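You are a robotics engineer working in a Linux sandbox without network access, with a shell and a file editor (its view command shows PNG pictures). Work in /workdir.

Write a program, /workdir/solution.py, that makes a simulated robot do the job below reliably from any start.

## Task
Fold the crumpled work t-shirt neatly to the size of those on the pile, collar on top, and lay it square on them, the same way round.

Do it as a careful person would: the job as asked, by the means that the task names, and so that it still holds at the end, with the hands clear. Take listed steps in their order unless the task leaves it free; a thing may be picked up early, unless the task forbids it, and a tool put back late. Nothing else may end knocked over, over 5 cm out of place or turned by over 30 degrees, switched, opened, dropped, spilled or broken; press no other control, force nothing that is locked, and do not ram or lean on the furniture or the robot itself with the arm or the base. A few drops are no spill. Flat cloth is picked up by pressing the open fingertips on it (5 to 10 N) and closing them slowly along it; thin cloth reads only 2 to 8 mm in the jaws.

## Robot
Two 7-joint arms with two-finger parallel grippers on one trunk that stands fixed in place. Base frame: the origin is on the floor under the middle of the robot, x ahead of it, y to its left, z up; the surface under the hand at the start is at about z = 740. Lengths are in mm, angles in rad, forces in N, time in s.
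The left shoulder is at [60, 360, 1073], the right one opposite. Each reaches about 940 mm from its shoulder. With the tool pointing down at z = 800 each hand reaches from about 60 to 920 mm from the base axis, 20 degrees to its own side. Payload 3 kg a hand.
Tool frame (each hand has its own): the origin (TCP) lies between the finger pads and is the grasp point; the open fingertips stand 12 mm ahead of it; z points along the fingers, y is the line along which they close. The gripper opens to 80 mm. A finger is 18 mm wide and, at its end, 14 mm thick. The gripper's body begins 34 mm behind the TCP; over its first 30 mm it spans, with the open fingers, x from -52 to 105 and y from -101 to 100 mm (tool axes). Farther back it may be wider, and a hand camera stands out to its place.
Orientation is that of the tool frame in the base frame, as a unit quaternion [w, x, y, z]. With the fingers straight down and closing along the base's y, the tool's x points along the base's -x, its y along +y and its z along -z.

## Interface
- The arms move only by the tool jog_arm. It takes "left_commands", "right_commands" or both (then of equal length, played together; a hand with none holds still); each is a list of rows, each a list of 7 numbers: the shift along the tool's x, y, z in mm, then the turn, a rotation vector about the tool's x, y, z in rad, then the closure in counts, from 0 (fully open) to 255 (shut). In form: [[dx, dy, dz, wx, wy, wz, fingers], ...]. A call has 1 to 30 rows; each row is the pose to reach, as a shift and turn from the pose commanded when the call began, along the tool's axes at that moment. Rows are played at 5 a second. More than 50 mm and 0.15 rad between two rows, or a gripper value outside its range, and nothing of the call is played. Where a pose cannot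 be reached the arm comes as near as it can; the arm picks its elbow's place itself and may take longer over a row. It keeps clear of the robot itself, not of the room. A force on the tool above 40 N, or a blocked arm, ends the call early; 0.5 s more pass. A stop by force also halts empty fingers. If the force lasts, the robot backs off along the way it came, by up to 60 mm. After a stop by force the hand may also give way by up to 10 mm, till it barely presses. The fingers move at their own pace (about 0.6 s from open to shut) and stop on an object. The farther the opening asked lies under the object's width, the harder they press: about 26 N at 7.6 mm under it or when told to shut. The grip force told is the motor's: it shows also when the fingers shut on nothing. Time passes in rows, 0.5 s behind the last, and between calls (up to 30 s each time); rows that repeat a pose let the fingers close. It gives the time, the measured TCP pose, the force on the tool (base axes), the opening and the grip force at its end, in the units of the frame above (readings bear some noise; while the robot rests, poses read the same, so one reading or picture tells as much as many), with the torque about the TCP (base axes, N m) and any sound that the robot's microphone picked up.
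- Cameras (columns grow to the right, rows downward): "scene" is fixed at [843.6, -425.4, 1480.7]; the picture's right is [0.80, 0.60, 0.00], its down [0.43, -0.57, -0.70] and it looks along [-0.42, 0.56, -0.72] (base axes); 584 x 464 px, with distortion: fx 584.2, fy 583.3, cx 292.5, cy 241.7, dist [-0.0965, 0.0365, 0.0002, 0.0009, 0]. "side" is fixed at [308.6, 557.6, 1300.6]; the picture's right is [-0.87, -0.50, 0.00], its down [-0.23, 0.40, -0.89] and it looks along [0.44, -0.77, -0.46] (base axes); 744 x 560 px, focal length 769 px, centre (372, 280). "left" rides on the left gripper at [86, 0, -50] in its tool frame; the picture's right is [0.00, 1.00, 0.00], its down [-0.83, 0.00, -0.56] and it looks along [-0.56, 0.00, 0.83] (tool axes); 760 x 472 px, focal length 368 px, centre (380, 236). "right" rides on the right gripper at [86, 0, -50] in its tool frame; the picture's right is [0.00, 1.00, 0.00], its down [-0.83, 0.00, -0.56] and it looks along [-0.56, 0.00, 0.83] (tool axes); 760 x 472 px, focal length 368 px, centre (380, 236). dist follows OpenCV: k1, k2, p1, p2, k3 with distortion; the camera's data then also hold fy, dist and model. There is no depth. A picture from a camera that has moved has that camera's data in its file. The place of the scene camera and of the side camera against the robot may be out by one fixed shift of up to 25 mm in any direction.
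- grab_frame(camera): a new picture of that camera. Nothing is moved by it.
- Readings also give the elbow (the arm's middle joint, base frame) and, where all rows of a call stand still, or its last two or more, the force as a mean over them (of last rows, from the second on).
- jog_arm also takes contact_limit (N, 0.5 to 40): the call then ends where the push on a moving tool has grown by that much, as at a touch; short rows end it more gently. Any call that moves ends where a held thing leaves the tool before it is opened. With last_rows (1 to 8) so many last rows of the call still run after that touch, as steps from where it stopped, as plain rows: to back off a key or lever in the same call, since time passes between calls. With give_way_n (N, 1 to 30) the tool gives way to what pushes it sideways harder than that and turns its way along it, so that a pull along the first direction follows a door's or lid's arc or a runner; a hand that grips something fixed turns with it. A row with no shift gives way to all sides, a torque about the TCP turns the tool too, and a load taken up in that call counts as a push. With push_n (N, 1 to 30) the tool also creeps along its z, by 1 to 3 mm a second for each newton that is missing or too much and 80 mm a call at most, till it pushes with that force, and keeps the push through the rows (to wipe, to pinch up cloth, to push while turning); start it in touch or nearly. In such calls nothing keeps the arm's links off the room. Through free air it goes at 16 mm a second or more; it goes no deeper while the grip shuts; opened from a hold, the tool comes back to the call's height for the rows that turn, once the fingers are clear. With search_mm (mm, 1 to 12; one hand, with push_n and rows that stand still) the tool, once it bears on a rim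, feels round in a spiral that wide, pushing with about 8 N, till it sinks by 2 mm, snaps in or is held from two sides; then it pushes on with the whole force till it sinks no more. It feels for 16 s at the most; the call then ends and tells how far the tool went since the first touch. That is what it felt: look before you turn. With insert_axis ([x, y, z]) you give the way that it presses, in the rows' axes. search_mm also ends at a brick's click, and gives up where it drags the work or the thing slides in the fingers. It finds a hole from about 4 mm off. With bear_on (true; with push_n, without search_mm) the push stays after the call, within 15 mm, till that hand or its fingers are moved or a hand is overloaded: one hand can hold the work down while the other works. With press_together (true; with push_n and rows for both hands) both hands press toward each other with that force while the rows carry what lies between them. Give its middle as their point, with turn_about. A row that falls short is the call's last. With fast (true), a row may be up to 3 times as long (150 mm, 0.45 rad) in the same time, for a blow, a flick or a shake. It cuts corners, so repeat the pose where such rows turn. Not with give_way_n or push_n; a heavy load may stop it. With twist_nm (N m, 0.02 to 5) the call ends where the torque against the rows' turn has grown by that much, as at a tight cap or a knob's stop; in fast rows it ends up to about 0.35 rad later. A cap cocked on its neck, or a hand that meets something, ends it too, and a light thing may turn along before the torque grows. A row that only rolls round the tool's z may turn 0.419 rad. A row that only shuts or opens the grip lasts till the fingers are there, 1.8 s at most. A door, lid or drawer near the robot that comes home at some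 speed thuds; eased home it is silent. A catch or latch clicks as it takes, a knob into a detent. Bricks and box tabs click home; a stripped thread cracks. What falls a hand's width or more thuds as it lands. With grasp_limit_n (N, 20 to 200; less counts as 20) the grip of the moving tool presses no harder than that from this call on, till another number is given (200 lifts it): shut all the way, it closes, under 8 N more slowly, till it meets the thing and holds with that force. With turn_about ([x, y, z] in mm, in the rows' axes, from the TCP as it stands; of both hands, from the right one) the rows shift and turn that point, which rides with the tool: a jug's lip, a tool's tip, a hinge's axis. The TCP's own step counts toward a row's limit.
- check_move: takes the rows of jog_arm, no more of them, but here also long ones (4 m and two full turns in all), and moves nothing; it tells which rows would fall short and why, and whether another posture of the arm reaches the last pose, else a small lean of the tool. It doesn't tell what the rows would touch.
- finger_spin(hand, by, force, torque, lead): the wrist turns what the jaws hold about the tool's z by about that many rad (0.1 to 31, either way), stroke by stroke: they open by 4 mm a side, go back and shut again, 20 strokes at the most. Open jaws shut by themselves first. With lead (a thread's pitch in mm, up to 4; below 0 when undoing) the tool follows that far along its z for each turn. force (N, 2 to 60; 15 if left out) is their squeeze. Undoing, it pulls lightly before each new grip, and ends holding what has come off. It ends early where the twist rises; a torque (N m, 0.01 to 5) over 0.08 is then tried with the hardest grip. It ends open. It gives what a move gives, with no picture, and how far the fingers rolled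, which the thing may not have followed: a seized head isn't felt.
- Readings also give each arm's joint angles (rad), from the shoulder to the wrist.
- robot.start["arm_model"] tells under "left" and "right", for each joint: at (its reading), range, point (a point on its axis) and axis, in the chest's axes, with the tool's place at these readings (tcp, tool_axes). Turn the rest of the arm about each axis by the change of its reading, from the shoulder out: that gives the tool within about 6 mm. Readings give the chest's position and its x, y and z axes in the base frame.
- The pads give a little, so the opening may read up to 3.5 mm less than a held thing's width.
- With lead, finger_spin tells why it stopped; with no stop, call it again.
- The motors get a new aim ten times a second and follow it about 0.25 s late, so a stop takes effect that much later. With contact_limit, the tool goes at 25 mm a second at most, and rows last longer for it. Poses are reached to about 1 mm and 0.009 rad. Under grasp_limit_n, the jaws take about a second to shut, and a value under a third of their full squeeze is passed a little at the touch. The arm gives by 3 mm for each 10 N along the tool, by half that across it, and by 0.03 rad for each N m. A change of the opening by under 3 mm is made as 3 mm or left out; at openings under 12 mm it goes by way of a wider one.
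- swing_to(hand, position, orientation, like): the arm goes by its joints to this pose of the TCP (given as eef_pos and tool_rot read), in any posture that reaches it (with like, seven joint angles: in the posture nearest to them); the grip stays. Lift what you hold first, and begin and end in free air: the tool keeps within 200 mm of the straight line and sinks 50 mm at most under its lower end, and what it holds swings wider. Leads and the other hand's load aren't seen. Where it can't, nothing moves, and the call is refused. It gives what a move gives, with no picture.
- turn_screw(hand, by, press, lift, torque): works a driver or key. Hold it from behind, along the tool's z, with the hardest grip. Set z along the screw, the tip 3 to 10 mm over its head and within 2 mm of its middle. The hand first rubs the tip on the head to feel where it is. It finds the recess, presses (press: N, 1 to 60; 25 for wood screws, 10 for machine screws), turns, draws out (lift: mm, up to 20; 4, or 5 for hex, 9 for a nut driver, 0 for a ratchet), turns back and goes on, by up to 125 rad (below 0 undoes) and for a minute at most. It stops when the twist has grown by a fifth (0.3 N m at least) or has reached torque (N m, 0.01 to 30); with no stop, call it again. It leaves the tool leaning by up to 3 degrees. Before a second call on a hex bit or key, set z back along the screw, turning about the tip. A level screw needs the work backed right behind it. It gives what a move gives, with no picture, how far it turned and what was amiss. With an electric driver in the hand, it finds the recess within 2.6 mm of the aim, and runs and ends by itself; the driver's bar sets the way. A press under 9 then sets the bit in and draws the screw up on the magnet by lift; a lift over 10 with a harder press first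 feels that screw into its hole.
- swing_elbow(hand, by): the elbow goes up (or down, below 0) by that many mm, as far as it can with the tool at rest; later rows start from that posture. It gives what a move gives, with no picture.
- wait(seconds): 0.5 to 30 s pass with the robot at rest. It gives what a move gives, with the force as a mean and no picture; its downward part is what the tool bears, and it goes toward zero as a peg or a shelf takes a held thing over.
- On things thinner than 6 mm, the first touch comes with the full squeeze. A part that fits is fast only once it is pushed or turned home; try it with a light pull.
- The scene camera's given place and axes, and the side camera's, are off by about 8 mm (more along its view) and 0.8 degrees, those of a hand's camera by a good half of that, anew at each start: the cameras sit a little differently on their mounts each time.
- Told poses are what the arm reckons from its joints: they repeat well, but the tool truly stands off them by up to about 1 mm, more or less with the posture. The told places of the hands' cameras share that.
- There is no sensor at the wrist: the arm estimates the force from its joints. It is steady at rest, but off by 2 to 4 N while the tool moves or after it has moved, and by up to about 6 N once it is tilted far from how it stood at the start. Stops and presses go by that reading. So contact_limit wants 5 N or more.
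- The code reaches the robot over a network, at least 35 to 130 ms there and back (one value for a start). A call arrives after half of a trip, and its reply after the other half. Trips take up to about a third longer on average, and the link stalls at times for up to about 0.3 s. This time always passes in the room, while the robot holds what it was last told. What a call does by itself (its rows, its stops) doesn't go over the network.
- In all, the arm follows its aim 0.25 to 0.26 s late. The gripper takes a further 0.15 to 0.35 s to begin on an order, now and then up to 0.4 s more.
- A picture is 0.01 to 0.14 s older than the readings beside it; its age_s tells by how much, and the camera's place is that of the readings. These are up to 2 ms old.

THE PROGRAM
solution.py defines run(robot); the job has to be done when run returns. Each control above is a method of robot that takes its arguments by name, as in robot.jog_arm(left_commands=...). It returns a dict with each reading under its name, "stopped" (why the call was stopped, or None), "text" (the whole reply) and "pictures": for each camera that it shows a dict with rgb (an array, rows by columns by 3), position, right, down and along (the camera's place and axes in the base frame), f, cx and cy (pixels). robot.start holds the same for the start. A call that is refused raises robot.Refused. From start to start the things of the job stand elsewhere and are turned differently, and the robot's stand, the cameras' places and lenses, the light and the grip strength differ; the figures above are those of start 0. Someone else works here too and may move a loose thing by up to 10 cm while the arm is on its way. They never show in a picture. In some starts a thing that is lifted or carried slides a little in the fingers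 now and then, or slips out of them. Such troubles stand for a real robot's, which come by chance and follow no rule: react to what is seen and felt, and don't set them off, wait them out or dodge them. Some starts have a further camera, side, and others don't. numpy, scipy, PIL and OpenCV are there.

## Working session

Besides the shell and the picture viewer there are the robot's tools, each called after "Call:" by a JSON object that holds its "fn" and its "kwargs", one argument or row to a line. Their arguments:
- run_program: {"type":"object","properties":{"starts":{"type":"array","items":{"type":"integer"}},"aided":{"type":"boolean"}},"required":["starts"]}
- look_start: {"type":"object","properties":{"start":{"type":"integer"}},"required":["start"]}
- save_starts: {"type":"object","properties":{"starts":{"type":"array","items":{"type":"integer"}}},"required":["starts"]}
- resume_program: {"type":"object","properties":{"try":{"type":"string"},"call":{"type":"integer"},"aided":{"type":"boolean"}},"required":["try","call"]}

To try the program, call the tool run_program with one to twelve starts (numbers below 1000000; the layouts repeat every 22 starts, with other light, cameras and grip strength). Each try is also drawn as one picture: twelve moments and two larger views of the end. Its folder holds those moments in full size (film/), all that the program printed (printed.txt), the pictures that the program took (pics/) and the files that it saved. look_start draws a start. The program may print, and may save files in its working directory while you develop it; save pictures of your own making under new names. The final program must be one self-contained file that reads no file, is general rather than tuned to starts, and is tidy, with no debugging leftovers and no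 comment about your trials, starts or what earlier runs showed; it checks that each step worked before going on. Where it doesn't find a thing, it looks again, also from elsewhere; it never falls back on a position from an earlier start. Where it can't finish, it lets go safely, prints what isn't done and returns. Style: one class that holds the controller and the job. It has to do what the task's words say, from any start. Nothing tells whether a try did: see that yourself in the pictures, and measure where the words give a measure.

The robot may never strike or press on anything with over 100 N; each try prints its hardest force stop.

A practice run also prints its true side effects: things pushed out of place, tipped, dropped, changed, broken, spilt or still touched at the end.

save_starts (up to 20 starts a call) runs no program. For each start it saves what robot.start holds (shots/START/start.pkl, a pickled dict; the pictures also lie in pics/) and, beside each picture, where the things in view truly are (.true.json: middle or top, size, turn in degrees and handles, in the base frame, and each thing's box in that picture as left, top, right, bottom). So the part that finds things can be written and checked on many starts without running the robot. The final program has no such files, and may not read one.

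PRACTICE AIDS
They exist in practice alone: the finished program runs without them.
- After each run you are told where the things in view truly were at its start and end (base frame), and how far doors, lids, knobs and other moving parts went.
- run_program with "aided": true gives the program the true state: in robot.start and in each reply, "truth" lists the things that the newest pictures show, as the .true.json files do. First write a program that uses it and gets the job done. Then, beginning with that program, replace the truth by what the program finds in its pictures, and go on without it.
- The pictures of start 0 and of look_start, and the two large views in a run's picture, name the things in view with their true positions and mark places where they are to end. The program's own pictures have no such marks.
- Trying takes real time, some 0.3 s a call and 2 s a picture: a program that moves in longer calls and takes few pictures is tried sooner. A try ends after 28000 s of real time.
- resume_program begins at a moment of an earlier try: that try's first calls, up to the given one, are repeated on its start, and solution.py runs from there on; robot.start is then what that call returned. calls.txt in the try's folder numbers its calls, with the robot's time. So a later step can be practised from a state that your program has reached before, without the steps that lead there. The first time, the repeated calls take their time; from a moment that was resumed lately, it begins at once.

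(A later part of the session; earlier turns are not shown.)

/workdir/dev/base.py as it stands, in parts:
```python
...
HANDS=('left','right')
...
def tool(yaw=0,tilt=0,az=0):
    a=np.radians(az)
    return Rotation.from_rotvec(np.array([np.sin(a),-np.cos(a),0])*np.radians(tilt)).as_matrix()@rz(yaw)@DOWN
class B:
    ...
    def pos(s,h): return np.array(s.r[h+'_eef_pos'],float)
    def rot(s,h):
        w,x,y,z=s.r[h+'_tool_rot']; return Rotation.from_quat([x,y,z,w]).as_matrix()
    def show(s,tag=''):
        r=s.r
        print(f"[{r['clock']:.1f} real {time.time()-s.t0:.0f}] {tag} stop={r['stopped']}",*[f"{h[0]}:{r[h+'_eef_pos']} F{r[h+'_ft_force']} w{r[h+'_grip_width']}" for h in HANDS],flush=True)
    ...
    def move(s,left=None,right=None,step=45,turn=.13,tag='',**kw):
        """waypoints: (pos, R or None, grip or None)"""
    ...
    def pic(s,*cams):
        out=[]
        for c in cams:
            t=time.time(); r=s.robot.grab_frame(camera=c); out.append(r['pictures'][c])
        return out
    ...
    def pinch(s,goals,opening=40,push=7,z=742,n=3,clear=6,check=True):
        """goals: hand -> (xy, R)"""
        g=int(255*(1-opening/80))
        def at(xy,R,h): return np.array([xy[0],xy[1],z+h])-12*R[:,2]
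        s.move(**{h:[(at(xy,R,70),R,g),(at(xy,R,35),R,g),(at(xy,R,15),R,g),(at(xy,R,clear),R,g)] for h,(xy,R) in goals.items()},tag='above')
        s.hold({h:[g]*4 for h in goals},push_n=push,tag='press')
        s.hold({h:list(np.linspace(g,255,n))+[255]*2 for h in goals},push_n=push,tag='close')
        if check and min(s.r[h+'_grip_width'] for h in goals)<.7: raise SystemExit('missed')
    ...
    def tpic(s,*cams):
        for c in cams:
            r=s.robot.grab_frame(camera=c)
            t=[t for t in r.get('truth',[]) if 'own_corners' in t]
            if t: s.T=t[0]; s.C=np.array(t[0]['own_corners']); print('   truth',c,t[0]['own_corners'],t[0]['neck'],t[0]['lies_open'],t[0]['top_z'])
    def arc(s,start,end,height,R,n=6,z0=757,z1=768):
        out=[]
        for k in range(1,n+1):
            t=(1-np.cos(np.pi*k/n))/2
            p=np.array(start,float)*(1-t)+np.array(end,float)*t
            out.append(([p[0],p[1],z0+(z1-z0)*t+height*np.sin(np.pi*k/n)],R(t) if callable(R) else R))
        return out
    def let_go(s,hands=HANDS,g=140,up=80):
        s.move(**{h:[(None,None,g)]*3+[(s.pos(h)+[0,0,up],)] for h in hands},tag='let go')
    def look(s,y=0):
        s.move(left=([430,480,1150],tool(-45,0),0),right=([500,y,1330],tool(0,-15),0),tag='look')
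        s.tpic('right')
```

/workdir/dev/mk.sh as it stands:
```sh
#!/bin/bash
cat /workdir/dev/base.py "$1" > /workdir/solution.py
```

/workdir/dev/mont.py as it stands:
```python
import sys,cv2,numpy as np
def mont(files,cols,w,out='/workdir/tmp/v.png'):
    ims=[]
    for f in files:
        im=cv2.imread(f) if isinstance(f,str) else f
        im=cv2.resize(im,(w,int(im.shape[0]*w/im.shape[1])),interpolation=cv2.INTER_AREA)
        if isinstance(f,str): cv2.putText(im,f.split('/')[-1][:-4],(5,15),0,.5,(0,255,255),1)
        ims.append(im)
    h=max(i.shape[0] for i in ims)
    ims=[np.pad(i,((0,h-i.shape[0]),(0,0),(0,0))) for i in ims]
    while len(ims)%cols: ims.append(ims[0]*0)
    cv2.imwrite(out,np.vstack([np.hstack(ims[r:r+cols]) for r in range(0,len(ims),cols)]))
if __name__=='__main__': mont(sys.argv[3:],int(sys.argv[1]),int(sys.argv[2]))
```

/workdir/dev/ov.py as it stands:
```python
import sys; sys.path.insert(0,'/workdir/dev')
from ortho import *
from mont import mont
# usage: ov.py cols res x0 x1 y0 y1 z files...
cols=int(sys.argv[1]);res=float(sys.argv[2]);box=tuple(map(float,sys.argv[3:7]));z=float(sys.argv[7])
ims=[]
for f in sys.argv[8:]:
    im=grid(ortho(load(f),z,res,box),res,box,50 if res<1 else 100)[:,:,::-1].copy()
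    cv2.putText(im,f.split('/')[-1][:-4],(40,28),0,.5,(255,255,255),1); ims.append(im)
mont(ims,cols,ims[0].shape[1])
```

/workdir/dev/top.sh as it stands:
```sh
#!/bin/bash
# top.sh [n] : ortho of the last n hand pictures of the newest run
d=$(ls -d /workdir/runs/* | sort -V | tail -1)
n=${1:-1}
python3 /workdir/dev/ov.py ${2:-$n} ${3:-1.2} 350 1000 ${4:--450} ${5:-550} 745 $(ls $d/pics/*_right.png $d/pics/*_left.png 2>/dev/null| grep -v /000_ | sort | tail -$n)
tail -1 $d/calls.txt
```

View /workdir/tmp/v.png

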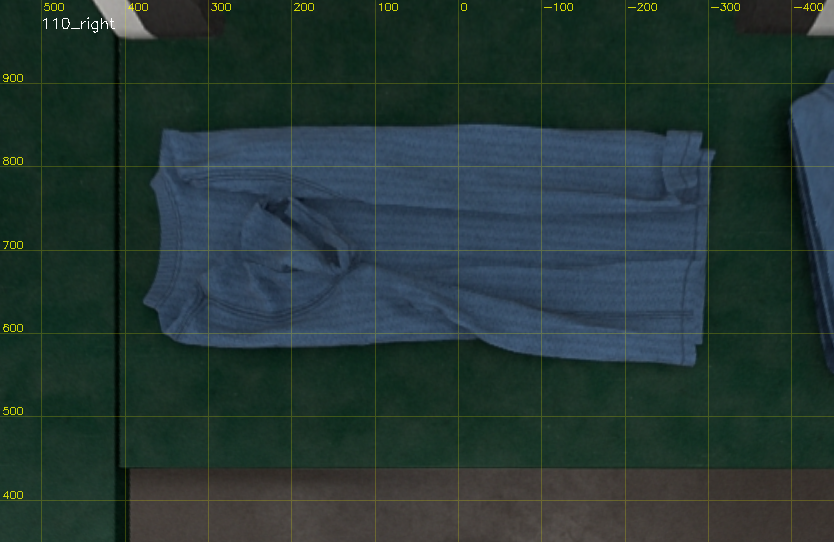

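```bash
cd /workdir; cat > dev/e18.py <<'E'
def run(robot):
    b=B(robot)
    b.move(left=([466,245,950],tool(-90),127),right=([488,-260,950],tool(90),127),tag='pre')
    b.pinch({'left':((466,245),tool(-90)),'right':((488,-260),tool(90))},opening=40,n=2)
    b.move(left=[([456,255,775],),([396,275,775],)],right=[([478,-265,775],),([418,-275,775],)],step=15,tag='taut')
    b.tpic('side')
    b.move(left=b.arc((396,275),(570,270),70,None,z0=775),right=b.arc((418,-275),(580,-275),60,None,z0=775),step=25,tag='fold')
    b.let_go()
    b.look(-40)
E
dev/mk.sh dev/e18.py
```

```text
(no output)
```

Call:
{"fn": "resume_program", "kwargs": {
  "try": "019_start1",
  "call": 59,
  "aided": true
}}

```text
start 1: the program ran to its end; ended at 139 s after 10 calls; force stops 0; side effects: none; picture: runs/023_start1/film.png
truly, at the start (base frame, mm): blue work t-shirt middle [597.0, -1.0, 752.0], its own corners (two of the hem, then the upper outer ends) [[538.0, -256.0, 741.0], [691.0, -136.0, 742.0], [669.0, 151.0, 744.0], [567.0, -210.0, 741.0]], the middle of its top edge [706.0, 130.0, 742.0], 33% lying open
truly, at the end (base frame, mm): blue work t-shirt middle [642.0, 64.0, 749.0], its own corners (two of the hem, then the upper outer ends) [[691.0, -292.0, 751.0], [548.0, -279.0, 749.0], [495.0, 268.0, 745.0], [706.0, 216.0, 745.0]], the middle of its top edge [647.0, 356.0, 742.0], 55% lying open
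[118.5 real 1] pre stop=None l:[466.5, 244.6, 950.8] F[0.2, -0.3, -1.5] w39.8 r:[488.0, -259.6, 950.4] F[0.0, 0.7, 1.0] w40.4
[120.3 real 4] above stop=None l:[465.5, 244.7, 760.3] F[-0.3, 0.4, -1.2] w39.8 r:[487.6, -260.6, 759.6] F[0.2, -0.7, 1.5] w40.4
[121.6 real 8] press stop=None l:[465.8, 244.7, 754.6] F[-3.3, 0.0, 7.3] w39.8 r:[487.6, -261.0, 755.6] F[0.4, 0.1, 2.1] w40.4
[127.8 real 31] close stop=None l:[466.5, 244.6, 754.7] F[-0.5, 0.7, 6.9] w2.3 r:[487.7, -260.3, 754.8] F[-2.4, 0.4, 6.5] w3.6
[129.8 real 39] taut stop=None l:[395.6, 274.1, 772.0] F[1.5, -1.1, -0.9] w2.3 r:[418.4, -276.0, 772.2] F[2.0, 1.9, 1.8] w2.3
   truth side [[690.0, -292.0, 751.0], [452.0, -284.0, 744.0], [414.0, 241.0, 680.0], [706.0, 216.0, 745.0]] [647.0, 356.0, 742.0] 0.68 775.0
[132.9 real 53] fold stop=None l:[569.5, 270.4, 768.5] F[-0.5, 0.3, -0.7] w2.3 r:[579.5, -275.0, 767.9] F[0.5, 0.5, 0.6] w2.3
[134.9 real 60] let go stop=None l:[569.1, 270.8, 849.1] F[0.6, 0.7, -0.8] w36.3 r:[579.8, -274.6, 848.2] F[0.2, 1.1, -0.3] w36.4
[138.8 real 64] look stop=None l:[432.5, 478.2, 1149.4] F[0.9, -0.3, -0.6] w80.0 r:[501.9, -41.6, 1329.3] F[-1.2, 0.7, 0.6] w80.0
   truth right [[691.0, -292.0, 751.0], [548.0, -279.0, 749.0], [495.0, 268.0, 745.0], [706.0, 216.0, 745.0]] [647.0, 356.0, 742.0] 0.55 783.0
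```

```bash
cd /workdir; dev/top.sh
```

```text
69 138.8 s grab_frame
```

View /workdir/tmp/v.png

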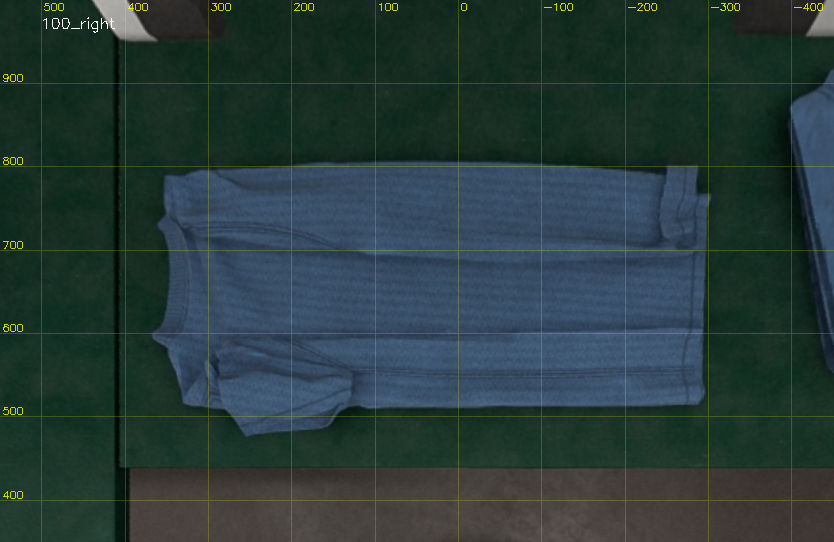

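```bash
cd /workdir; cat > dev/e19.py <<'E'
def run(robot):
    b=B(robot)
    RL,RR=tool(-35),tool(35,15,35)
    b.move(left=([763,322,950],RL,127),right=([540,200,950],RR,127),tag='pre')
    b.pinch({'left':((763,322),RL),'right':((542,300),RR)},opening=40,n=2,z=748)
    print(b.r['left_elbow'],b.r['right_elbow'])
    TL,TR=tool(0,0),tool(20,25,50)
    b.move(left=[([770,322,800],),([775,315,1000],TL),([775,310,1170],)],right=[([535,305,800],),([530,312,1000],TR),([530,310,1170],)],step=30,tag='up')
    b.tpic('scene','side')
    b.move(left=[([775,254,1100],),([775,-60,810],tool(-20,15,-20)),([775,-100,785],)],right=[([530,254,1100],),([530,-60,810],tool(0)),([530,-100,785],)],step=25,tag='over')
    b.let_go()
    b.look(-40)
E
dev/mk.sh dev/e19.py
```

```text
(no output)
```

Call:
{"fn": "resume_program", "kwargs": {
  "try": "023_start1",
  "call": 69,
  "aided": true
}}

```text
start 1: the program crashed; ended at 148 s after 4 calls; force stops 0; side effects: none; picture: runs/024_start1/film.png
truly, at the start (base frame, mm): blue work t-shirt middle [597.0, -1.0, 752.0], its own corners (two of the hem, then the upper outer ends) [[538.0, -256.0, 741.0], [691.0, -136.0, 742.0], [669.0, 151.0, 744.0], [567.0, -210.0, 741.0]], the middle of its top edge [706.0, 130.0, 742.0], 33% lying open
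truly, at the end (base frame, mm): blue work t-shirt middle [642.0, 64.0, 749.0], its own corners (two of the hem, then the upper outer ends) [[691.0, -292.0, 751.0], [548.0, -279.0, 749.0], [495.0, 268.0, 745.0], [706.0, 216.0, 745.0]], the middle of its top edge [647.0, 356.0, 742.0], 55% lying open; spacer sleeve middle [661.0, 634.0, 765.0], turned -90.0 degrees; spacer sleeve middle [721.0, 634.0, 765.0], turned -90.0 degrees; lens tray middle [735.0, 710.0, 746.0], turned -90.0 degrees
[142.1 real 2] pre stop=None l:[641.8, 379.6, 1023.7] F[-0.1, 0.0, -1.2] w55.0 r:[523.8, 93.0, 1118.4] F[-0.3, -0.6, -0.8] w55.0
[144.2 real 3] above stop=None l:[657.0, 372.6, 999.5] F[0.5, 0.1, -1.6] w40.0 r:[523.8, 92.6, 1118.0] F[-0.7, 0.6, 1.2] w40.0
[145.5 real 3] press stop=None l:[656.8, 372.8, 986.8] F[0.1, 0.3, -0.4] w40.0 r:[523.9, 92.5, 1112.0] F[0.4, 0.0, 1.5] w40.0
[147.5 real 4] close stop=None l:[657.1, 372.9, 973.1] F[0.3, -0.4, -1.0] w0.0 r:[524.3, 93.8, 1104.0] F[-0.1, 0.1, 1.1] w0.0
missed
```

```bash
cd /workdir; dev/top.sh; cp tmp/v.png tmp/a.png; d=$(ls -d runs/* | sort -V | tail -1); python3 dev/mont.py 3 500 $(ls $d/pics/*_s*.png | tail -2) tmp/a.png
```

```text
73 147.5 s jog_armls: cannot access 'runs/024_start1/pics/*_s*.png': No such file or directory
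```

View /workdir/tmp/v.png

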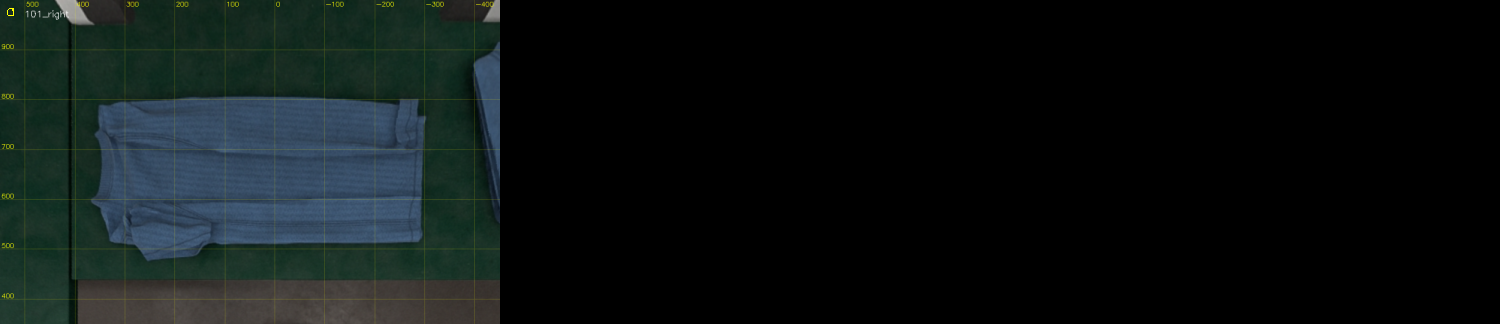

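```bash
cd /workdir; cat > dev/e20.py <<'E'
def run(robot):
    b=B(robot)
    b.move(left=([550,300,1000],tool(0)),right=([550,-300,1000],tool(0)))
    def chk(L,R,show=False):
        cmd={}
        for h,(p,Rm) in (('left',L),('right',R)):
            p0,R0=b.pos(h),b.rot(h)
            cmd[h+'_commands']=[[*map(float,R0.T@(np.array(p,float)-p0)),*map(float,Rotation.from_matrix(R0.T@Rm).as_rotvec()),0]]
        t=time.time()
        r=robot.check_move(**cmd)
        print(L[0],R[0],round(time.time()-t,1),r['text'][-420:].replace('\n',' | '))
        if show: print({k:v for k,v in r.items() if k!='text'})
    chk(([763,322,850],tool(-35)),([542,300,850],tool(35,15,35)),True)
    chk(([763,100,850],tool(0)),([520,100,850],tool(0)))
    chk(([763,0,850],tool(0)),([520,0,850],tool(0)))
    chk(([763,0,850],tool(-90)),([520,0,850],tool(90)))
    chk(([650,125,850],tool(0)),([650,-125,850],tool(0)))
    chk(([650,125,850],tool(-90)),([650,-125,850],tool(90)))
    chk(([650,125,850],tool(90)),([650,-125,850],tool(-90)))
    chk(([650,80,850],tool(90)),([650,-80,850],tool(-90)))
E
dev/mk.sh dev/e20.py
```

```text
(no output)
```

Call:
{"fn": "run_program", "kwargs": {
  "starts": [1],
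  "aided": true
}}

```text
start 1: the program ran to its end; ended at 2 s after 9 calls; force stops 0; side effects: none; picture: runs/025_start1/film.png
truly, at the start (base frame, mm): blue work t-shirt middle [597.0, -1.0, 752.0], its own corners (two of the hem, then the upper outer ends) [[538.0, -256.0, 741.0], [691.0, -136.0, 742.0], [669.0, 151.0, 744.0], [567.0, -210.0, 741.0]], the middle of its top edge [706.0, 130.0, 742.0], 33% lying open
truly, at the end (base frame, mm): blue work t-shirt middle [597.0, -1.0, 752.0], its own corners (two of the hem, then the upper outer ends) [[538.0, -256.0, 741.0], [691.0, -136.0, 742.0], [669.0, 151.0, 744.0], [567.0, -210.0, 741.0]], the middle of its top edge [706.0, 130.0, 742.0], 33% lying open; folded work t-shirt middle [735.0, -543.0, 769.0], turned -79.0 degrees; folded work t-shirt middle [740.0, -543.0, 749.0], turned -82.0 degrees
[1.4 real 1]  stop=None l:[549.6, 300.7, 1000.3] F[0.8, -0.6, -0.4] w80.0 r:[550.1, -299.7, 1000.1] F[-0.8, -0.2, 1.0] w80.0
[763, 322, 850] [542, 300, 850] 0.1 every row is in reach
{'stopped': None, 'every row is in reach': '', 'truth': [{'name': 'blue work t-shirt', 'centre': [597.0, -1.0, 752.0], 'corners': [[722.0, 208.0, 742.0], [565.0, 285.0, 758.0], [469.0, -231.0, 750.0], [681.0, -240.0, 753.0]], 'top_z': 792.0, 'own_corners': [[538.0, -256.0, 741.0], [691.0, -136.0, 742.0], [669.0, 151.0, 744.0], [567.0, -210.0, 741.0]], 'lies_open': 0.33, 'neck': [706.0, 130.0, 742.0]}, {'name': 'folded work t-shirt', 'centre': [735.0, -543.0, 769.0], 'size': [286.0, 372.0, 20.0], 'yaw': -79.0, 'tilt': 0, 'foot_top_z': [760.0, 779.0]}, {'name': 'folded work t-shirt', 'centre': [740.0, -543.0, 749.0], 'size': [286.0, 372.0, 20.0], 'yaw': -82.0, 'tilt': 0, 'foot_top_z': [736.0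, 762.0]}], 'pictures': {}}
[763, 100, 850] [520, 100, 850] 0.2 every row is in reach
[763, 0, 850] [520, 0, 850] 0.3 every row is in reach
[763, 0, 850] [520, 0, 850] 0.3 every row is in reach
[650, 125, 850] [650, -125, 850] 0.1 every row is in reach
[650, 125, 850] [650, -125, 850] 0.1 every row is in reach
[650, 125, 850] [650, -125, 850] 0.1 every row is in reach
[650, 80, 850] [650, -80, 850] 0.6 left hand would fall short: row 1 (row 1: the arm would meet the other arm; short by 16.0 mm and 0.087 rad; another posture of the arm reaches the last pose) | right hand would fall short: row 1 (row 1: the arm would meet the other arm; short by 9.0 mm and 0.052 rad; another posture of the arm reaches the last pose)
```

```bash
cd /workdir; d=$(ls -d runs/* | sort -V | tail -1); cat $d/printed.txt | cut -c1-900; cat dev/kin.py
```

```text
[1.4 real 1]  stop=None l:[549.6, 300.7, 1000.3] F[0.8, -0.6, -0.4] w80.0 r:[550.1, -299.7, 1000.1] F[-0.8, -0.2, 1.0] w80.0
[763, 322, 850] [542, 300, 850] 0.1 every row is in reach
{'stopped': None, 'every row is in reach': '', 'truth': [{'name': 'blue work t-shirt', 'centre': [597.0, -1.0, 752.0], 'corners': [[722.0, 208.0, 742.0], [565.0, 285.0, 758.0], [469.0, -231.0, 750.0], [681.0, -240.0, 753.0]], 'top_z': 792.0, 'own_corners': [[538.0, -256.0, 741.0], [691.0, -136.0, 742.0], [669.0, 151.0, 744.0], [567.0, -210.0, 741.0]], 'lies_open': 0.33, 'neck': [706.0, 130.0, 742.0]}, {'name': 'folded work t-shirt', 'centre': [735.0, -543.0, 769.0], 'size': [286.0, 372.0, 20.0], 'yaw': -79.0, 'tilt': 0, 'foot_top_z': [760.0, 779.0]}, {'name': 'folded work t-shirt', 'centre': [740.0, -543.0, 749.0], 'size': [286.0, 372.0, 20.0], 'yaw': -82.0, 'tilt': 0, 'foot_top_z': [736.0, 762.0]}], 'pictures': {}}
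[763, 100, 850] [520, 100, 850] 0.2 every row is in reach
[763, 0, 850] [520, 0, 850] 0.3 every row is in reach
[763, 0, 850] [520, 0, 850] 0.3 every row is in reach
[650, 125, 850] [650, -125, 850] 0.1 every row is in reach
[650, 125, 850] [650, -125, 850] 0.1 every row is in reach
[650, 125, 850] [650, -125, 850] 0.1 every row is in reach
[650, 80, 850] [650, -80, 850] 0.6 left hand would fall short: row 1 (row 1: the arm would meet the other arm; short by 16.0 mm and 0.087 rad; another posture of the arm reaches the last pose) | right hand would fall short: row 1 (row 1: the arm would meet the other arm; short by 9.0 mm and 0.052 rad; another posture of the arm reaches the last pose)
import numpy as np,pickle
from scipy.spatial.transform import Rotation as Rot
def rod(a,t):
    K=np.array([[0,-a[2],a[1]],[a[2],0,-a[0]],[-a[1],a[0],0]])
    return np.eye(3)+np.sin(t)*K+(1-np.cos(t))*K@K
class Arm:
    def __init__(s,start,hand):
        m=start['arm_model'][hand]; s.at=np.array(m['at']); s.rng=np.array(m['range'])
        s.pt=np.array(m['point'])+start['chest position']; s.ax=np.array(m['axis']); s.ax/=np.linalg.norm(s.ax,axis=1)[:,None]
        s.tcp=np.array(m['tcp'])+start['chest position']; s.R=np.array(m['tool_axes']).T
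    def fk(s,q):
        R=np.eye(3);t=np.zeros(3);P=[];A=[]
        for i in range(7):
            P.append(R@s.pt[i]+t);A.append(R@s.ax[i])
            r=rod(s.ax[i],q[i]-s.at[i]); t=t+R@(s.pt[i]-r@s.pt[i]); R=R@r
        return R@s.tcp+t,R@s.R,np.array(P),np.array(A)
    def ik(s,p,R,q=None,n=150):
        q=s.at.copy() if q is None else q.copy()
        for _ in range(n):
            t,r,P,A=s.fk(q)
            e=np.r_[(p-t)/300,Rot.from_matrix(R@r.T).as_rotvec()]
            if np.abs(e).max()<1e-3: break
            J=np.vstack([np.cross(A,t-P).T/300,A.T])
            d=J.T@np.linalg.solve(J@J.T+0.003*np.eye(6),e)
            d*=min(1,.3/np.abs(d).max())
            q=np.clip(q+d,s.rng[:,0],s.rng[:,1])
        return q,np.abs(e).max()*300
DOWN=np.diag([-1.,1,-1])
def tool(yaw=0,tilt=0,az=0):
    a=np.radians(az)
    return rod(np.array([np.sin(a),-np.cos(a),0]),np.radians(tilt))@rod(np.array([0,0,1.]),np.radians(yaw))@DOWN
```

```bash
cd /workdir; python3 - <<'E'
s=open('dev/e19.py').read()
s=s.replace("    b.move(left=([763,322,950],RL,127),right=([540,200,950],RR,127),tag='pre')\n","    b.move(left=([763,322,900],RL,127),right=([520,-60,900],RR,127),tag='pre')\n    b.move(right=([540,295,860],),tag='pre')\n")
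open('dev/e19.py','w').write(s)
E
dev/mk.sh dev/e19.py
```

```text
(no output)
```

Call:
{"fn": "resume_program", "kwargs": {
  "try": "023_start1",
  "call": 69,
  "aided": true
}}

```text
start 1: the program crashed; ended at 148 s after 5 calls; force stops 0; side effects: none; picture: runs/026_start1/film.png
truly, at the start (base frame, mm): blue work t-shirt middle [597.0, -1.0, 752.0], its own corners (two of the hem, then the upper outer ends) [[538.0, -256.0, 741.0], [691.0, -136.0, 742.0], [669.0, 151.0, 744.0], [567.0, -210.0, 741.0]], the middle of its top edge [706.0, 130.0, 742.0], 33% lying open
truly, at the end (base frame, mm): blue work t-shirt middle [642.0, 64.0, 749.0], its own corners (two of the hem, then the upper outer ends) [[691.0, -292.0, 751.0], [548.0, -279.0, 749.0], [495.0, 268.0, 745.0], [706.0, 216.0, 745.0]], the middle of its top edge [647.0, 356.0, 742.0], 55% lying open; spacer sleeve middle [721.0, 634.0, 765.0], turned -90.0 degrees; spacer sleeve middle [661.0, 634.0, 765.0], turned -90.0 degrees; lens tray middle [735.0, 710.0, 746.0], turned -90.0 degrees
[142.2 real 2] pre stop=None l:[763.5, 323.5, 902.4] F[-0.1, 0.2, -2.1] w40.0 r:[520.1, -60.4, 900.1] F[0.2, -1.5, -0.3] w40.0
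[143.7 real 2] pre stop=None l:[763.4, 323.4, 902.8] F[0.4, -0.1, -1.0] w40.0 r:[528.4, 94.3, 883.3] F[-0.5, 0.2, 0.6] w40.0
[145.3 real 3] above stop=None l:[763.1, 323.4, 888.0] F[-0.5, 0.9, -1.4] w40.0 r:[531.5, 127.7, 873.8] F[-0.7, -0.2, 0.3] w40.0
[146.2 real 4] press stop=None l:[762.9, 323.2, 880.6] F[-0.4, -0.9, -0.7] w40.0 r:[533.3, 127.3, 869.3] F[-0.4, 0.9, -0.4] w40.0
[148.0 real 5] close stop=None l:[763.3, 323.1, 869.6] F[-0.5, -0.8, -1.3] w0.0 r:[535.4, 126.6, 864.1] F[-0.6, 1.8, 1.6] w0.0
missed
```

```bash
cd /workdir; dev/top.sh; cp tmp/v.png tmp/a.png; d=$(ls -d runs/* | sort -V | tail -1); python3 dev/mont.py 3 520 $(ls $d/pics/*_s*.png | tail -2) tmp/a.png
```

```text
74 148.0 s jog_armls: cannot access 'runs/026_start1/pics/*_s*.png': No such file or directory
```

View /workdir/tmp/v.png

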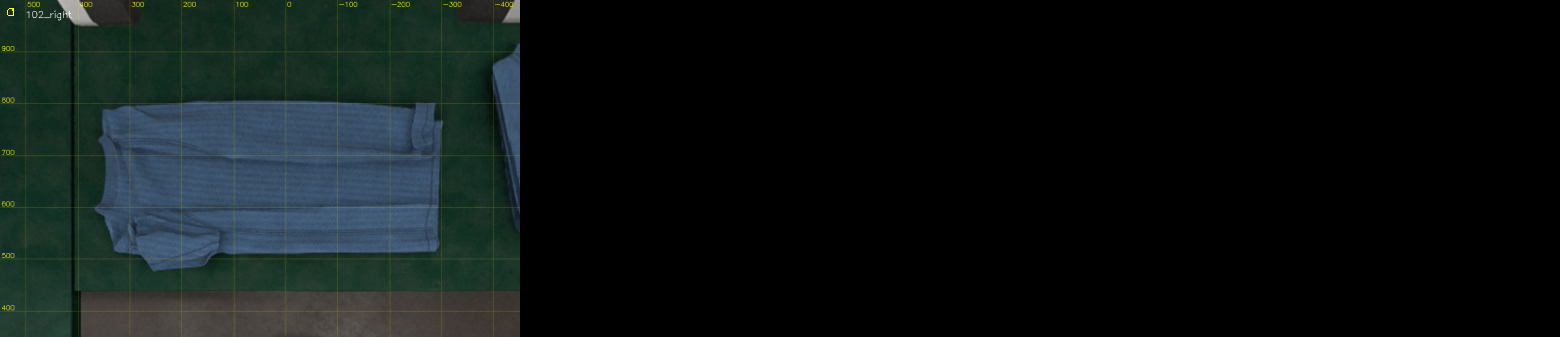

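```bash
cd /workdir; d=$(ls -d runs/* | sort -V | tail -1); cat $d/pics/*.json | head -c 600; echo; cat > dev/e21.py <<'E'
def run(robot):
    b=B(robot)
    def rep():
        r=b.r; print('   ',r['left_elbow'],r['right_elbow'],r['left_joint angles'],r['right_joint angles']); print('   ',r['text'].split('chest axes')[1][60:700].replace('\n',' | '))
    b.move(left=([550,300,1000],tool(0)),right=([550,-300,1000],tool(0)))
    RL,RR=tool(-35),tool(35,15,35)
    b.move(left=([763,322,850],RL,127),right=([520,-60,850],RR,127),tag='pre'); rep()
    b.move(right=([540,295,850],),tag='pre'); rep()
    b.pic('scene','side')
    b.move(right=([520,-60,850],),tag='back')
    b.r=robot.swing_elbow(hand='left',by=-100); rep()
    b.r=robot.swing_elbow(hand='right',by=-100); rep()
E
dev/mk.sh dev/e21.py
```

```text
{"position": [431.8, -41.6, 1399.9], "right": [-0.0024, 1.0, 0.0014], "down": [0.9448, 0.0018, 0.3275], "along": [0.3275, 0.0021, -0.9448], "f": 368.3, "cx": 380.0, "cy": 236.0, "age_s": 0.032}
```

Call:
{"fn": "run_program", "kwargs": {
  "starts": [1],
  "aided": true
}}

```text
start 1: the program ran to its end; ended at 13 s after 8 calls; force stops 0; side effects: none; picture: runs/027_start1/film.png
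truly, at the start (base frame, mm): blue work t-shirt middle [597.0, -1.0, 752.0], its own corners (two of the hem, then the upper outer ends) [[538.0, -256.0, 741.0], [691.0, -136.0, 742.0], [669.0, 151.0, 744.0], [567.0, -210.0, 741.0]], the middle of its top edge [706.0, 130.0, 742.0], 33% lying open
truly, at the end (base frame, mm): blue work t-shirt middle [597.0, -1.0, 752.0], its own corners (two of the hem, then the upper outer ends) [[538.0, -256.0, 741.0], [691.0, -136.0, 742.0], [669.0, 151.0, 744.0], [567.0, -210.0, 741.0]], the middle of its top edge [706.0, 130.0, 742.0], 33% lying open; spacer sleeve middle [721.0, 634.0, 765.0], turned -90.0 degrees; spacer sleeve middle [661.0, 634.0, 765.0], turned -90.0 degrees; lens tray middle [735.0, 710.0, 746.0], turned -90.0 degrees
[1.5 real 1]  stop=None l:[550.0, 300.5, 999.6] F[0.8, -0.4, -1.6] w80.0 r:[550.1, -299.5, 1000.0] F[-0.7, 0.1, 0.3] w80.0
[4.2 real 2] pre stop=None l:[763.4, 321.9, 850.6] F[0.0, 1.5, -1.7] w40.0 r:[520.1, -60.4, 850.1] F[-0.1, -0.2, 2.5] w40.0
    [334.1, 354.1, 1250.9] [225.0, -284.1, 1343.9] [0.003, 0.74, 0.061, 1.559, -0.058, 0.841, -0.525] [0.34, 0.339, 0.197, 2.391, -0.243, 0.164, 0.141]
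    
[6.7 real 3] pre stop=None l:[763.1, 321.9, 851.0] F[-0.2, 0.3, -0.5] w40.0 r:[539.4, 295.7, 849.7] F[-0.1, -0.8, 0.8] w40.0
    [334.1, 354.1, 1250.9] [253.0, -115.8, 1171.0] [0.003, 0.74, 0.061, 1.56, -0.058, 0.84, -0.524] [0.867, 1.011, 0.127, 1.145, -0.271, 0.757, 0.485]
    
[8.9 real 5] back stop=None l:[763.2, 321.9, 850.9] F[0.0, 0.4, -1.1] w40.0 r:[519.8, -59.9, 850.8] F[0.1, 0.4, 0.6] w40.0
    [337.1, 513.9, 1152.1] [224.1, -282.9, 1345.0] [-0.75, 1.22, 1.178, 1.477, -1.162, 1.241, -0.026] [0.349, 0.337, 0.192, 2.391, -0.234, 0.164, 0.136]
    , 1.0]]
    [337.1, 513.9, 1152.1] [313.0, -469.0, 1248.0] [-0.75, 1.218, 1.178, 1.475, -1.159, 1.241, -0.028] [-0.689, 0.894, 1.203, 2.265, -1.431, 0.721, 0.873]
    , 1.0]]
```

```bash
cd /workdir; python3 - <<'E'
s=open('dev/e19.py').read()
s=s.replace("    b.move(right=([540,295,860],),tag='pre')\n","""    def rep(): r=b.r; print('   ',r['left_elbow'],r['right_elbow'],r['left_joint angles'],r['right_joint angles'])
    rep()
    for h in HANDS: b.r=robot.swing_elbow(hand=h,by=300); rep()
    b.move(right=([540,295,860],),tag='pre'); rep()
    if b.pos('right')[1]<280: return
""")
open('dev/e19.py','w').write(s)
E
dev/mk.sh dev/e19.py
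```

```text
(no output)
```

Call:
{"fn": "resume_program", "kwargs": {
  "try": "023_start1",
  "call": 69,
  "aided": true
}}

```text
start 1: the program ran to its end; ended at 148 s after 4 calls; force stops 0; side effects: none; picture: runs/028_start1/film.png
truly, at the start (base frame, mm): blue work t-shirt middle [597.0, -1.0, 752.0], its own corners (two of the hem, then the upper outer ends) [[538.0, -256.0, 741.0], [691.0, -136.0, 742.0], [669.0, 151.0, 744.0], [567.0, -210.0, 741.0]], the middle of its top edge [706.0, 130.0, 742.0], 33% lying open
truly, at the end (base frame, mm): blue work t-shirt middle [642.0, 64.0, 749.0], its own corners (two of the hem, then the upper outer ends) [[691.0, -292.0, 751.0], [548.0, -279.0, 749.0], [495.0, 268.0, 745.0], [706.0, 216.0, 745.0]], the middle of its top edge [647.0, 356.0, 742.0], 55% lying open; spacer sleeve middle [721.0, 634.0, 765.0], turned -90.0 degrees; spacer sleeve middle [661.0, 634.0, 765.0], turned -90.0 degrees; lens tray middle [735.0, 710.0, 746.0], turned -90.0 degrees
[142.2 real 3] pre stop=None l:[763.0, 323.1, 902.7] F[-0.2, 0.2, -2.0] w40.0 r:[519.7, -59.7, 900.7] F[-0.2, -0.3, -0.2] w40.0
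    [311.8, 166.0, 1148.0] [301.0, -491.0, 1251.0] [0.915, 1.281, -1.367, 1.473, 1.26, 1.403, -1.114] [2.342, -0.925, -1.759, 2.283, -1.368, 0.855, 0.827]
    [316.9, 331.0, 1272.2] [301.0, -491.0, 1251.0] [0.152, 0.661, -0.122, 1.553, 0.091, 0.93, -0.611] [2.342, -0.925, -1.759, 2.283, -1.368, 0.855, 0.827]
    [316.9, 331.0, 1272.2] [222.8, -348.8, 1355.9] [0.152, 0.661, -0.122, 1.553, 0.094, 0.93, -0.613] [2.824, -0.319, -2.306, 2.37, -0.621, 0.351, 0.417]
[148.3 real 6] pre stop=None l:[763.4, 324.0, 902.5] F[0.4, -0.5, -1.5] w40.0 r:[531.8, 127.7, 879.6] F[0.1, 0.5, -0.6] w40.0
    [316.9, 331.0, 1272.2] [386.1, -370.0, 1071.1] [0.15, 0.661, -0.122, 1.552, 0.094, 0.93, -0.613] [2.857, -1.573, -1.585, 1.81, -1.787, 1.4, 0.942]
```

```bash
cd /workdir; cat >> dev/base.py <<'E'
    def swing(s,h,p,R):
        sg=1 if h=='right' else -1
        az=np.arctan2(p[1]+360*sg,p[0]-60); yaw=np.arctan2(-R[0,1],R[1,1])
        x,y,z,w=Rotation.from_matrix(R).as_quat()
        s.r=s.robot.swing_to(hand=h,position=[float(v) for v in p],orientation=[w,x,y,z],like=[sg*az,.5,0,2,0,.9,sg*(az-yaw)])
        s.show('swing'); print('    ',s.r[h+'_joint angles'])
E
python3 - <<'E'
s=open('dev/e19.py').read()
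a=s.index("    b.move(left=([763,322,900]"); e=s.index("    b.pinch(")
s=s[:a]+"    b.swing('right',[520,-60,950],RR); b.swing('left',[763,322,900],RL)\n    b.move(right=([540,295,860],),tag='pre')\n    if b.pos('right')[1]<280: return\n"+s[e:]
open('dev/e19.py','w').write(s)
E
dev/mk.sh dev/e19.py
```

```text
(no output)
```

Call:
{"fn": "resume_program", "kwargs": {
  "try": "023_start1",
  "call": 69,
  "aided": true
}}

```text
start 1: the program ran to its end; ended at 177 s after 13 calls; force stops 0; side effects: none; picture: runs/029_start1/film.png
truly, at the start (base frame, mm): blue work t-shirt middle [597.0, -1.0, 752.0], its own corners (two of the hem, then the upper outer ends) [[538.0, -256.0, 741.0], [691.0, -136.0, 742.0], [669.0, 151.0, 744.0], [567.0, -210.0, 741.0]], the middle of its top edge [706.0, 130.0, 742.0], 33% lying open
truly, at the end (base frame, mm): blue work t-shirt middle [644.0, 78.0, 756.0], its own corners (two of the hem, then the upper outer ends) [[674.0, -69.0, 752.0], [564.0, -50.0, 749.0], [492.0, 38.0, 769.0], [718.0, 74.0, 760.0]], the middle of its top edge [668.0, 7.0, 788.0], 28% lying open
[143.7 real 2] swing stop=None l:[432.3, 478.3, 1149.7] F[-0.4, 0.2, -1.0] w80.0 r:[520.2, -60.0, 950.2] F[0.3, 0.9, 0.8] w80.0
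     [0.778, 0.091, -0.197, 2.395, 0.063, 0.394, -0.08]
[148.9 real 4] swing stop=None l:[763.1, 321.4, 899.7] F[-0.3, -0.5, -1.7] w80.0 r:[520.3, -60.1, 950.1] F[1.1, 0.4, 0.5] w80.0
     [0.051, 0.661, 0.005, 1.557, -0.005, 0.922, -0.555]
[151.4 real 6] pre stop=None l:[763.2, 322.4, 899.7] F[-0.5, -0.1, -1.3] w80.0 r:[537.6, 295.0, 859.2] F[0.4, -0.2, 1.2] w80.0
[152.9 real 9] above stop=None l:[762.5, 321.5, 766.0] F[0.1, 1.6, -1.3] w40.0 r:[539.7, 298.2, 766.5] F[-0.3, 0.6, 1.6] w40.0
[154.3 real 15] press stop=None l:[762.8, 321.3, 756.6] F[-0.5, 1.3, 4.9] w40.0 r:[540.6, 299.7, 762.4] F[0.0, -0.9, 3.3] w40.0
[160.5 real 47] close stop=None l:[763.1, 320.0, 756.3] F[-2.4, -1.8, 7.1] w7.2 r:[542.9, 299.8, 760.6] F[-0.3, -0.9, 6.1] w3.0
[361.0, 346.1, 1197.9] [241.1, -90.0, 1104.0]
[165.2 real 76] up stop=None l:[775.8, 308.9, 1164.8] F[0.2, -0.6, -2.2] w6.4 r:[529.9, 309.7, 1166.0] F[0.0, -1.5, -1.6] w2.7
   truth scene [[674.0, -69.0, 750.0], [561.0, -48.0, 749.0], [535.0, 312.0, 1071.0], [716.0, 294.0, 1028.0]] [669.0, 360.0, 1127.0] 0.36 1172.0
   truth side [[674.0, -70.0, 750.0], [561.0, -48.0, 749.0], [535.0, 312.0, 1072.0], [716.0, 294.0, 1028.0]] [670.0, 360.0, 1126.0] 0.36 1172.0
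[171.1 real 109] over stop=None l:[775.4, -46.3, 820.9] F[-0.3, -0.3, -1.7] w6.4 r:[529.6, -58.4, 809.6] F[0.2, -0.2, -0.5] w2.7
[173.1 real 119] let go stop=None l:[775.8, -45.2, 901.0] F[0.6, -0.2, -1.8] w36.4 r:[530.3, -58.2, 889.2] F[0.0, -0.3, -0.7] w35.8
[177.2 real 124] look stop=None l:[428.6, 478.1, 1149.7] F[0.1, 0.1, -1.5] w80.0 r:[499.9, -40.8, 1330.6] F[0.0, -0.5, -0.7] w79.7
   truth right [[674.0, -69.0, 752.0], [564.0, -50.0, 749.0], [492.0, 38.0, 769.0], [718.0, 74.0, 760.0]] [668.0, 7.0, 788.0] 0.28 807.0
```

```bash
cd /workdir; dev/top.sh; cp tmp/v.png tmp/a.png; d=$(ls -d runs/* | sort -V | tail -1); python3 dev/mont.py 3 520 $(ls $d/pics/*_s*.png | tail -2) tmp/a.png
```

```text
82 177.2 s grab_frame
```

View /workdir/tmp/v.png

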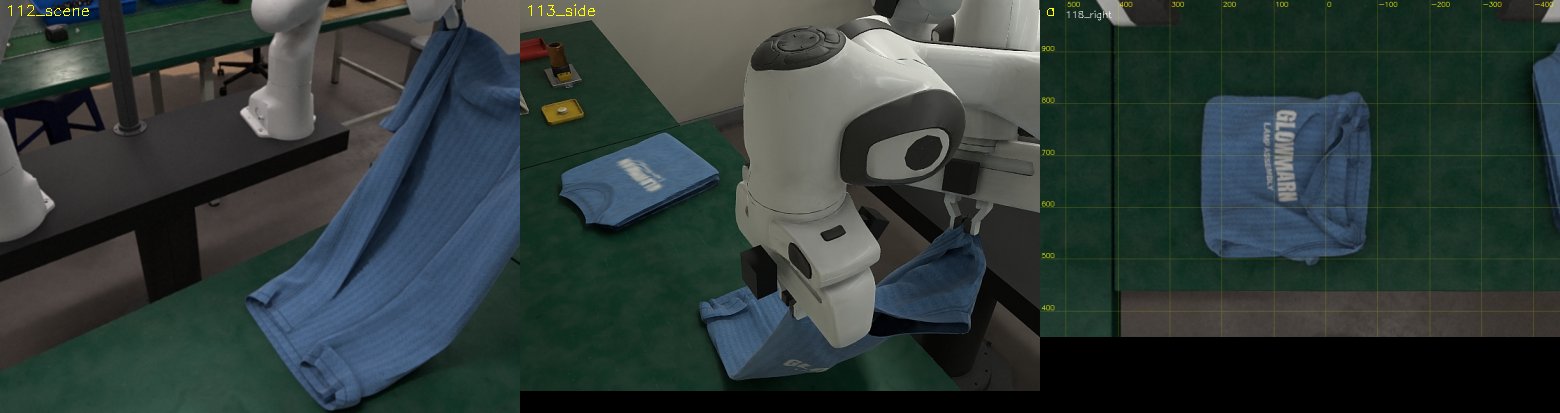

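```bash
cd /workdir; python3 dev/ov.py 1 0.8 440 880 -160 320 765 runs/029_start1/pics/118_right.png
```

```text
(no output)
```

View /workdir/tmp/v.png

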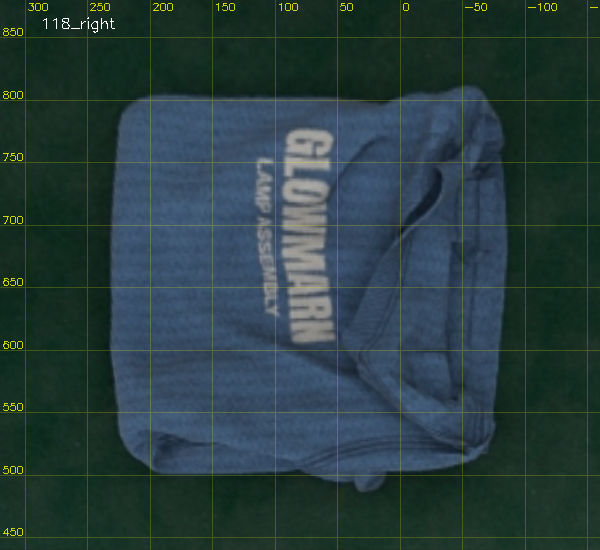

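```bash
cd /workdir; cat > dev/e22.py <<'E'
def run(robot):
    b=B(robot)
    RL,RR=tool(-30,12,-30),tool(0,5,0)
    b.swing('right',[783,-263,900],RR); b.swing('left',[520,60,950],RL)
    b.move(left=([532,-262,860],),tag='pre')
    if b.pos('left')[1]>-250: return
    b.pinch({'right':((783,-262),RR),'left':((534,-262),RL)},opening=40,n=2,z=746)
    b.move(right=[([788,-262,800],),([790,-255,1070],tool(0,10,0))],left=[([528,-262,800],),([524,-255,1070],tool(-20,20,-40))],step=30,tag='up')
    b.move(right=[([790,-184,1020],),([790,60,800],tool(25,20,25)),([790,80,785],)],left=[([524,-184,1020],),([524,60,800],tool(0)),([524,80,785],)],step=25,tag='over')
    b.let_go()
    b.look(-40)
E
dev/mk.sh dev/e22.py
```

```text
(no output)
```

Call:
{"fn": "resume_program", "kwargs": {
  "try": "023_start1",
  "call": 69,
  "aided": true
}}

```text
start 1: the program ran to its end; ended at 173 s after 11 calls; force stops 0; side effects: none; picture: runs/030_start1/film.png
truly, at the start (base frame, mm): blue work t-shirt middle [597.0, -1.0, 752.0], its own corners (two of the hem, then the upper outer ends) [[538.0, -256.0, 741.0], [691.0, -136.0, 742.0], [669.0, 151.0, 744.0], [567.0, -210.0, 741.0]], the middle of its top edge [706.0, 130.0, 742.0], 33% lying open
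truly, at the end (base frame, mm): blue work t-shirt middle [649.0, 38.0, 749.0], its own corners (two of the hem, then the upper outer ends) [[683.0, -294.0, 746.0], [567.0, -293.0, 760.0], [500.0, 238.0, 747.0], [706.0, 186.0, 745.0]], the middle of its top edge [649.0, 338.0, 742.0], 54% lying open
[144.7 real 2] swing stop=None l:[432.3, 478.1, 1149.8] F[0.2, 0.0, -0.6] w80.0 r:[783.3, -262.3, 900.1] F[-1.0, 0.7, 0.3] w80.0
     [0.175, 0.7, -0.047, 1.511, 0.021, 0.841, 0.126]
[150.0 real 5] swing stop=None l:[520.0, 60.0, 950.0] F[0.3, 0.0, -0.9] w80.0 r:[783.3, -262.6, 899.9] F[0.4, 0.2, -1.1] w80.0
     [0.623, 0.098, -0.044, 2.358, -0.017, 0.476, 0.07]
[152.2 real 6] pre stop=None l:[532.2, -260.9, 861.0] F[0.4, 0.2, -1.1] w80.0 r:[783.2, -262.6, 900.1] F[0.3, 0.3, 0.1] w80.0
[153.7 real 10] above stop=None l:[531.8, -261.8, 763.5] F[-0.6, 0.8, -1.1] w40.0 r:[781.9, -261.2, 764.1] F[0.1, 0.3, 2.3] w40.0
[155.1 real 16] press stop=None l:[533.8, -263.3, 757.9] F[-1.6, 2.7, 5.6] w39.9 r:[782.3, -261.4, 758.6] F[0.7, 0.5, 1.1] w40.0
[161.2 real 45] close stop=None l:[534.5, -263.8, 757.4] F[0.7, 2.0, 6.9] w2.9 r:[783.1, -260.1, 755.8] F[-1.4, 2.9, 5.4] w2.9
[163.2 real 55] up stop=None l:[525.9, -258.3, 908.2] F[0.6, 0.3, -1.7] w2.7 r:[788.2, -258.9, 931.0] F[0.0, -0.1, -0.4] w2.9
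[166.2 real 67] over stop=None l:[525.4, -243.8, 931.9] F[0.4, 0.2, -1.2] w2.7 r:[789.2, -235.2, 961.2] F[0.0, 1.6, -0.1] w2.9
[168.1 real 77] let go stop=None l:[526.1, -243.6, 1011.7] F[-0.2, -0.9, -1.5] w35.8 r:[788.6, -235.3, 1040.7] F[0.4, 0.8, -0.3] w35.9
[172.9 real 79] look stop=None l:[427.3, 480.3, 1150.0] F[-0.5, -0.6, -1.5] w77.5 r:[499.6, -39.5, 1329.0] F[-0.9, 1.1, -0.3] w77.9
   truth right [[683.0, -294.0, 746.0], [567.0, -293.0, 760.0], [500.0, 238.0, 747.0], [706.0, 186.0, 745.0]] [649.0, 338.0, 742.0] 0.54 781.0
```

```bash
cd /workdir; dev/top.sh 1 1 1.1 -350 350
```

```text
80 172.9 s grab_frame
```

View /workdir/tmp/v.png

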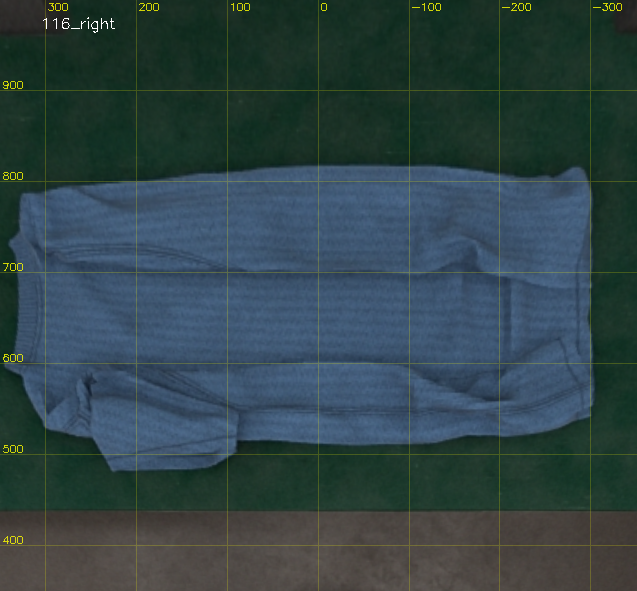

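```bash
cd /workdir; cat > dev/e23.py <<'E'
def run(robot):
    b=B(robot); b.show=lambda tag='':None
    def chk(tag,left,right):
        save=b.play
        def fake(tracks,tag='',**kw):
            cmd={}
            for h,tr in tracks.items():
                p0,R0=b.pos(h),b.rot(h)
                cmd[h+'_commands']=[[*map(float,R0.T@(p-p0)),*map(float,Rotation.from_matrix(R0.T@R).as_rotvec()),int(g)] for p,R,g in tr[:30]]
            return robot.check_move(**cmd),len(tr)
        b.play=fake
        r,n=b.move(left=left,right=right,step=45)
        b.play=save
        print(tag,n,r['text'][:150].replace('\n',' | '))
    for xn,y0 in ((530,-260),(400,-200)):
        xf=xn+255
        RL,RR=tool(-30,12,-30),tool(0,5,0)
        b.swing('left',[520,200,950],RL); b.swing('right',[xf,y0,860],RR)
        b.move(left=([xn,y0,860],))
        for out in (0,1):
            if out: b.r=robot.swing_elbow(hand='right',by=-80)
            print(xn,y0,'elbows',b.r['left_elbow'],b.r['right_elbow'])
            for tn,tf in ((20,0),(35,0),(50,0),(35,20),(50,35)):
                chk(f'near {tn} far {tf}',[([xn,y0,920],tool(-30,min(tn,35),-70)),([xn,y0,1100],tool(-30,tn,-70)),([xn,0,900],tool(0,20,-70))],[([xf,y0,920],tool(0,tf*.6,60)),([xf,y0,1100],tool(0,tf,60)),([xf,0,900],tool(20,20,30))])
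        b.move(left=([500,100,900],))
E
dev/mk.sh dev/e23.py
```

```text
(no output)
```

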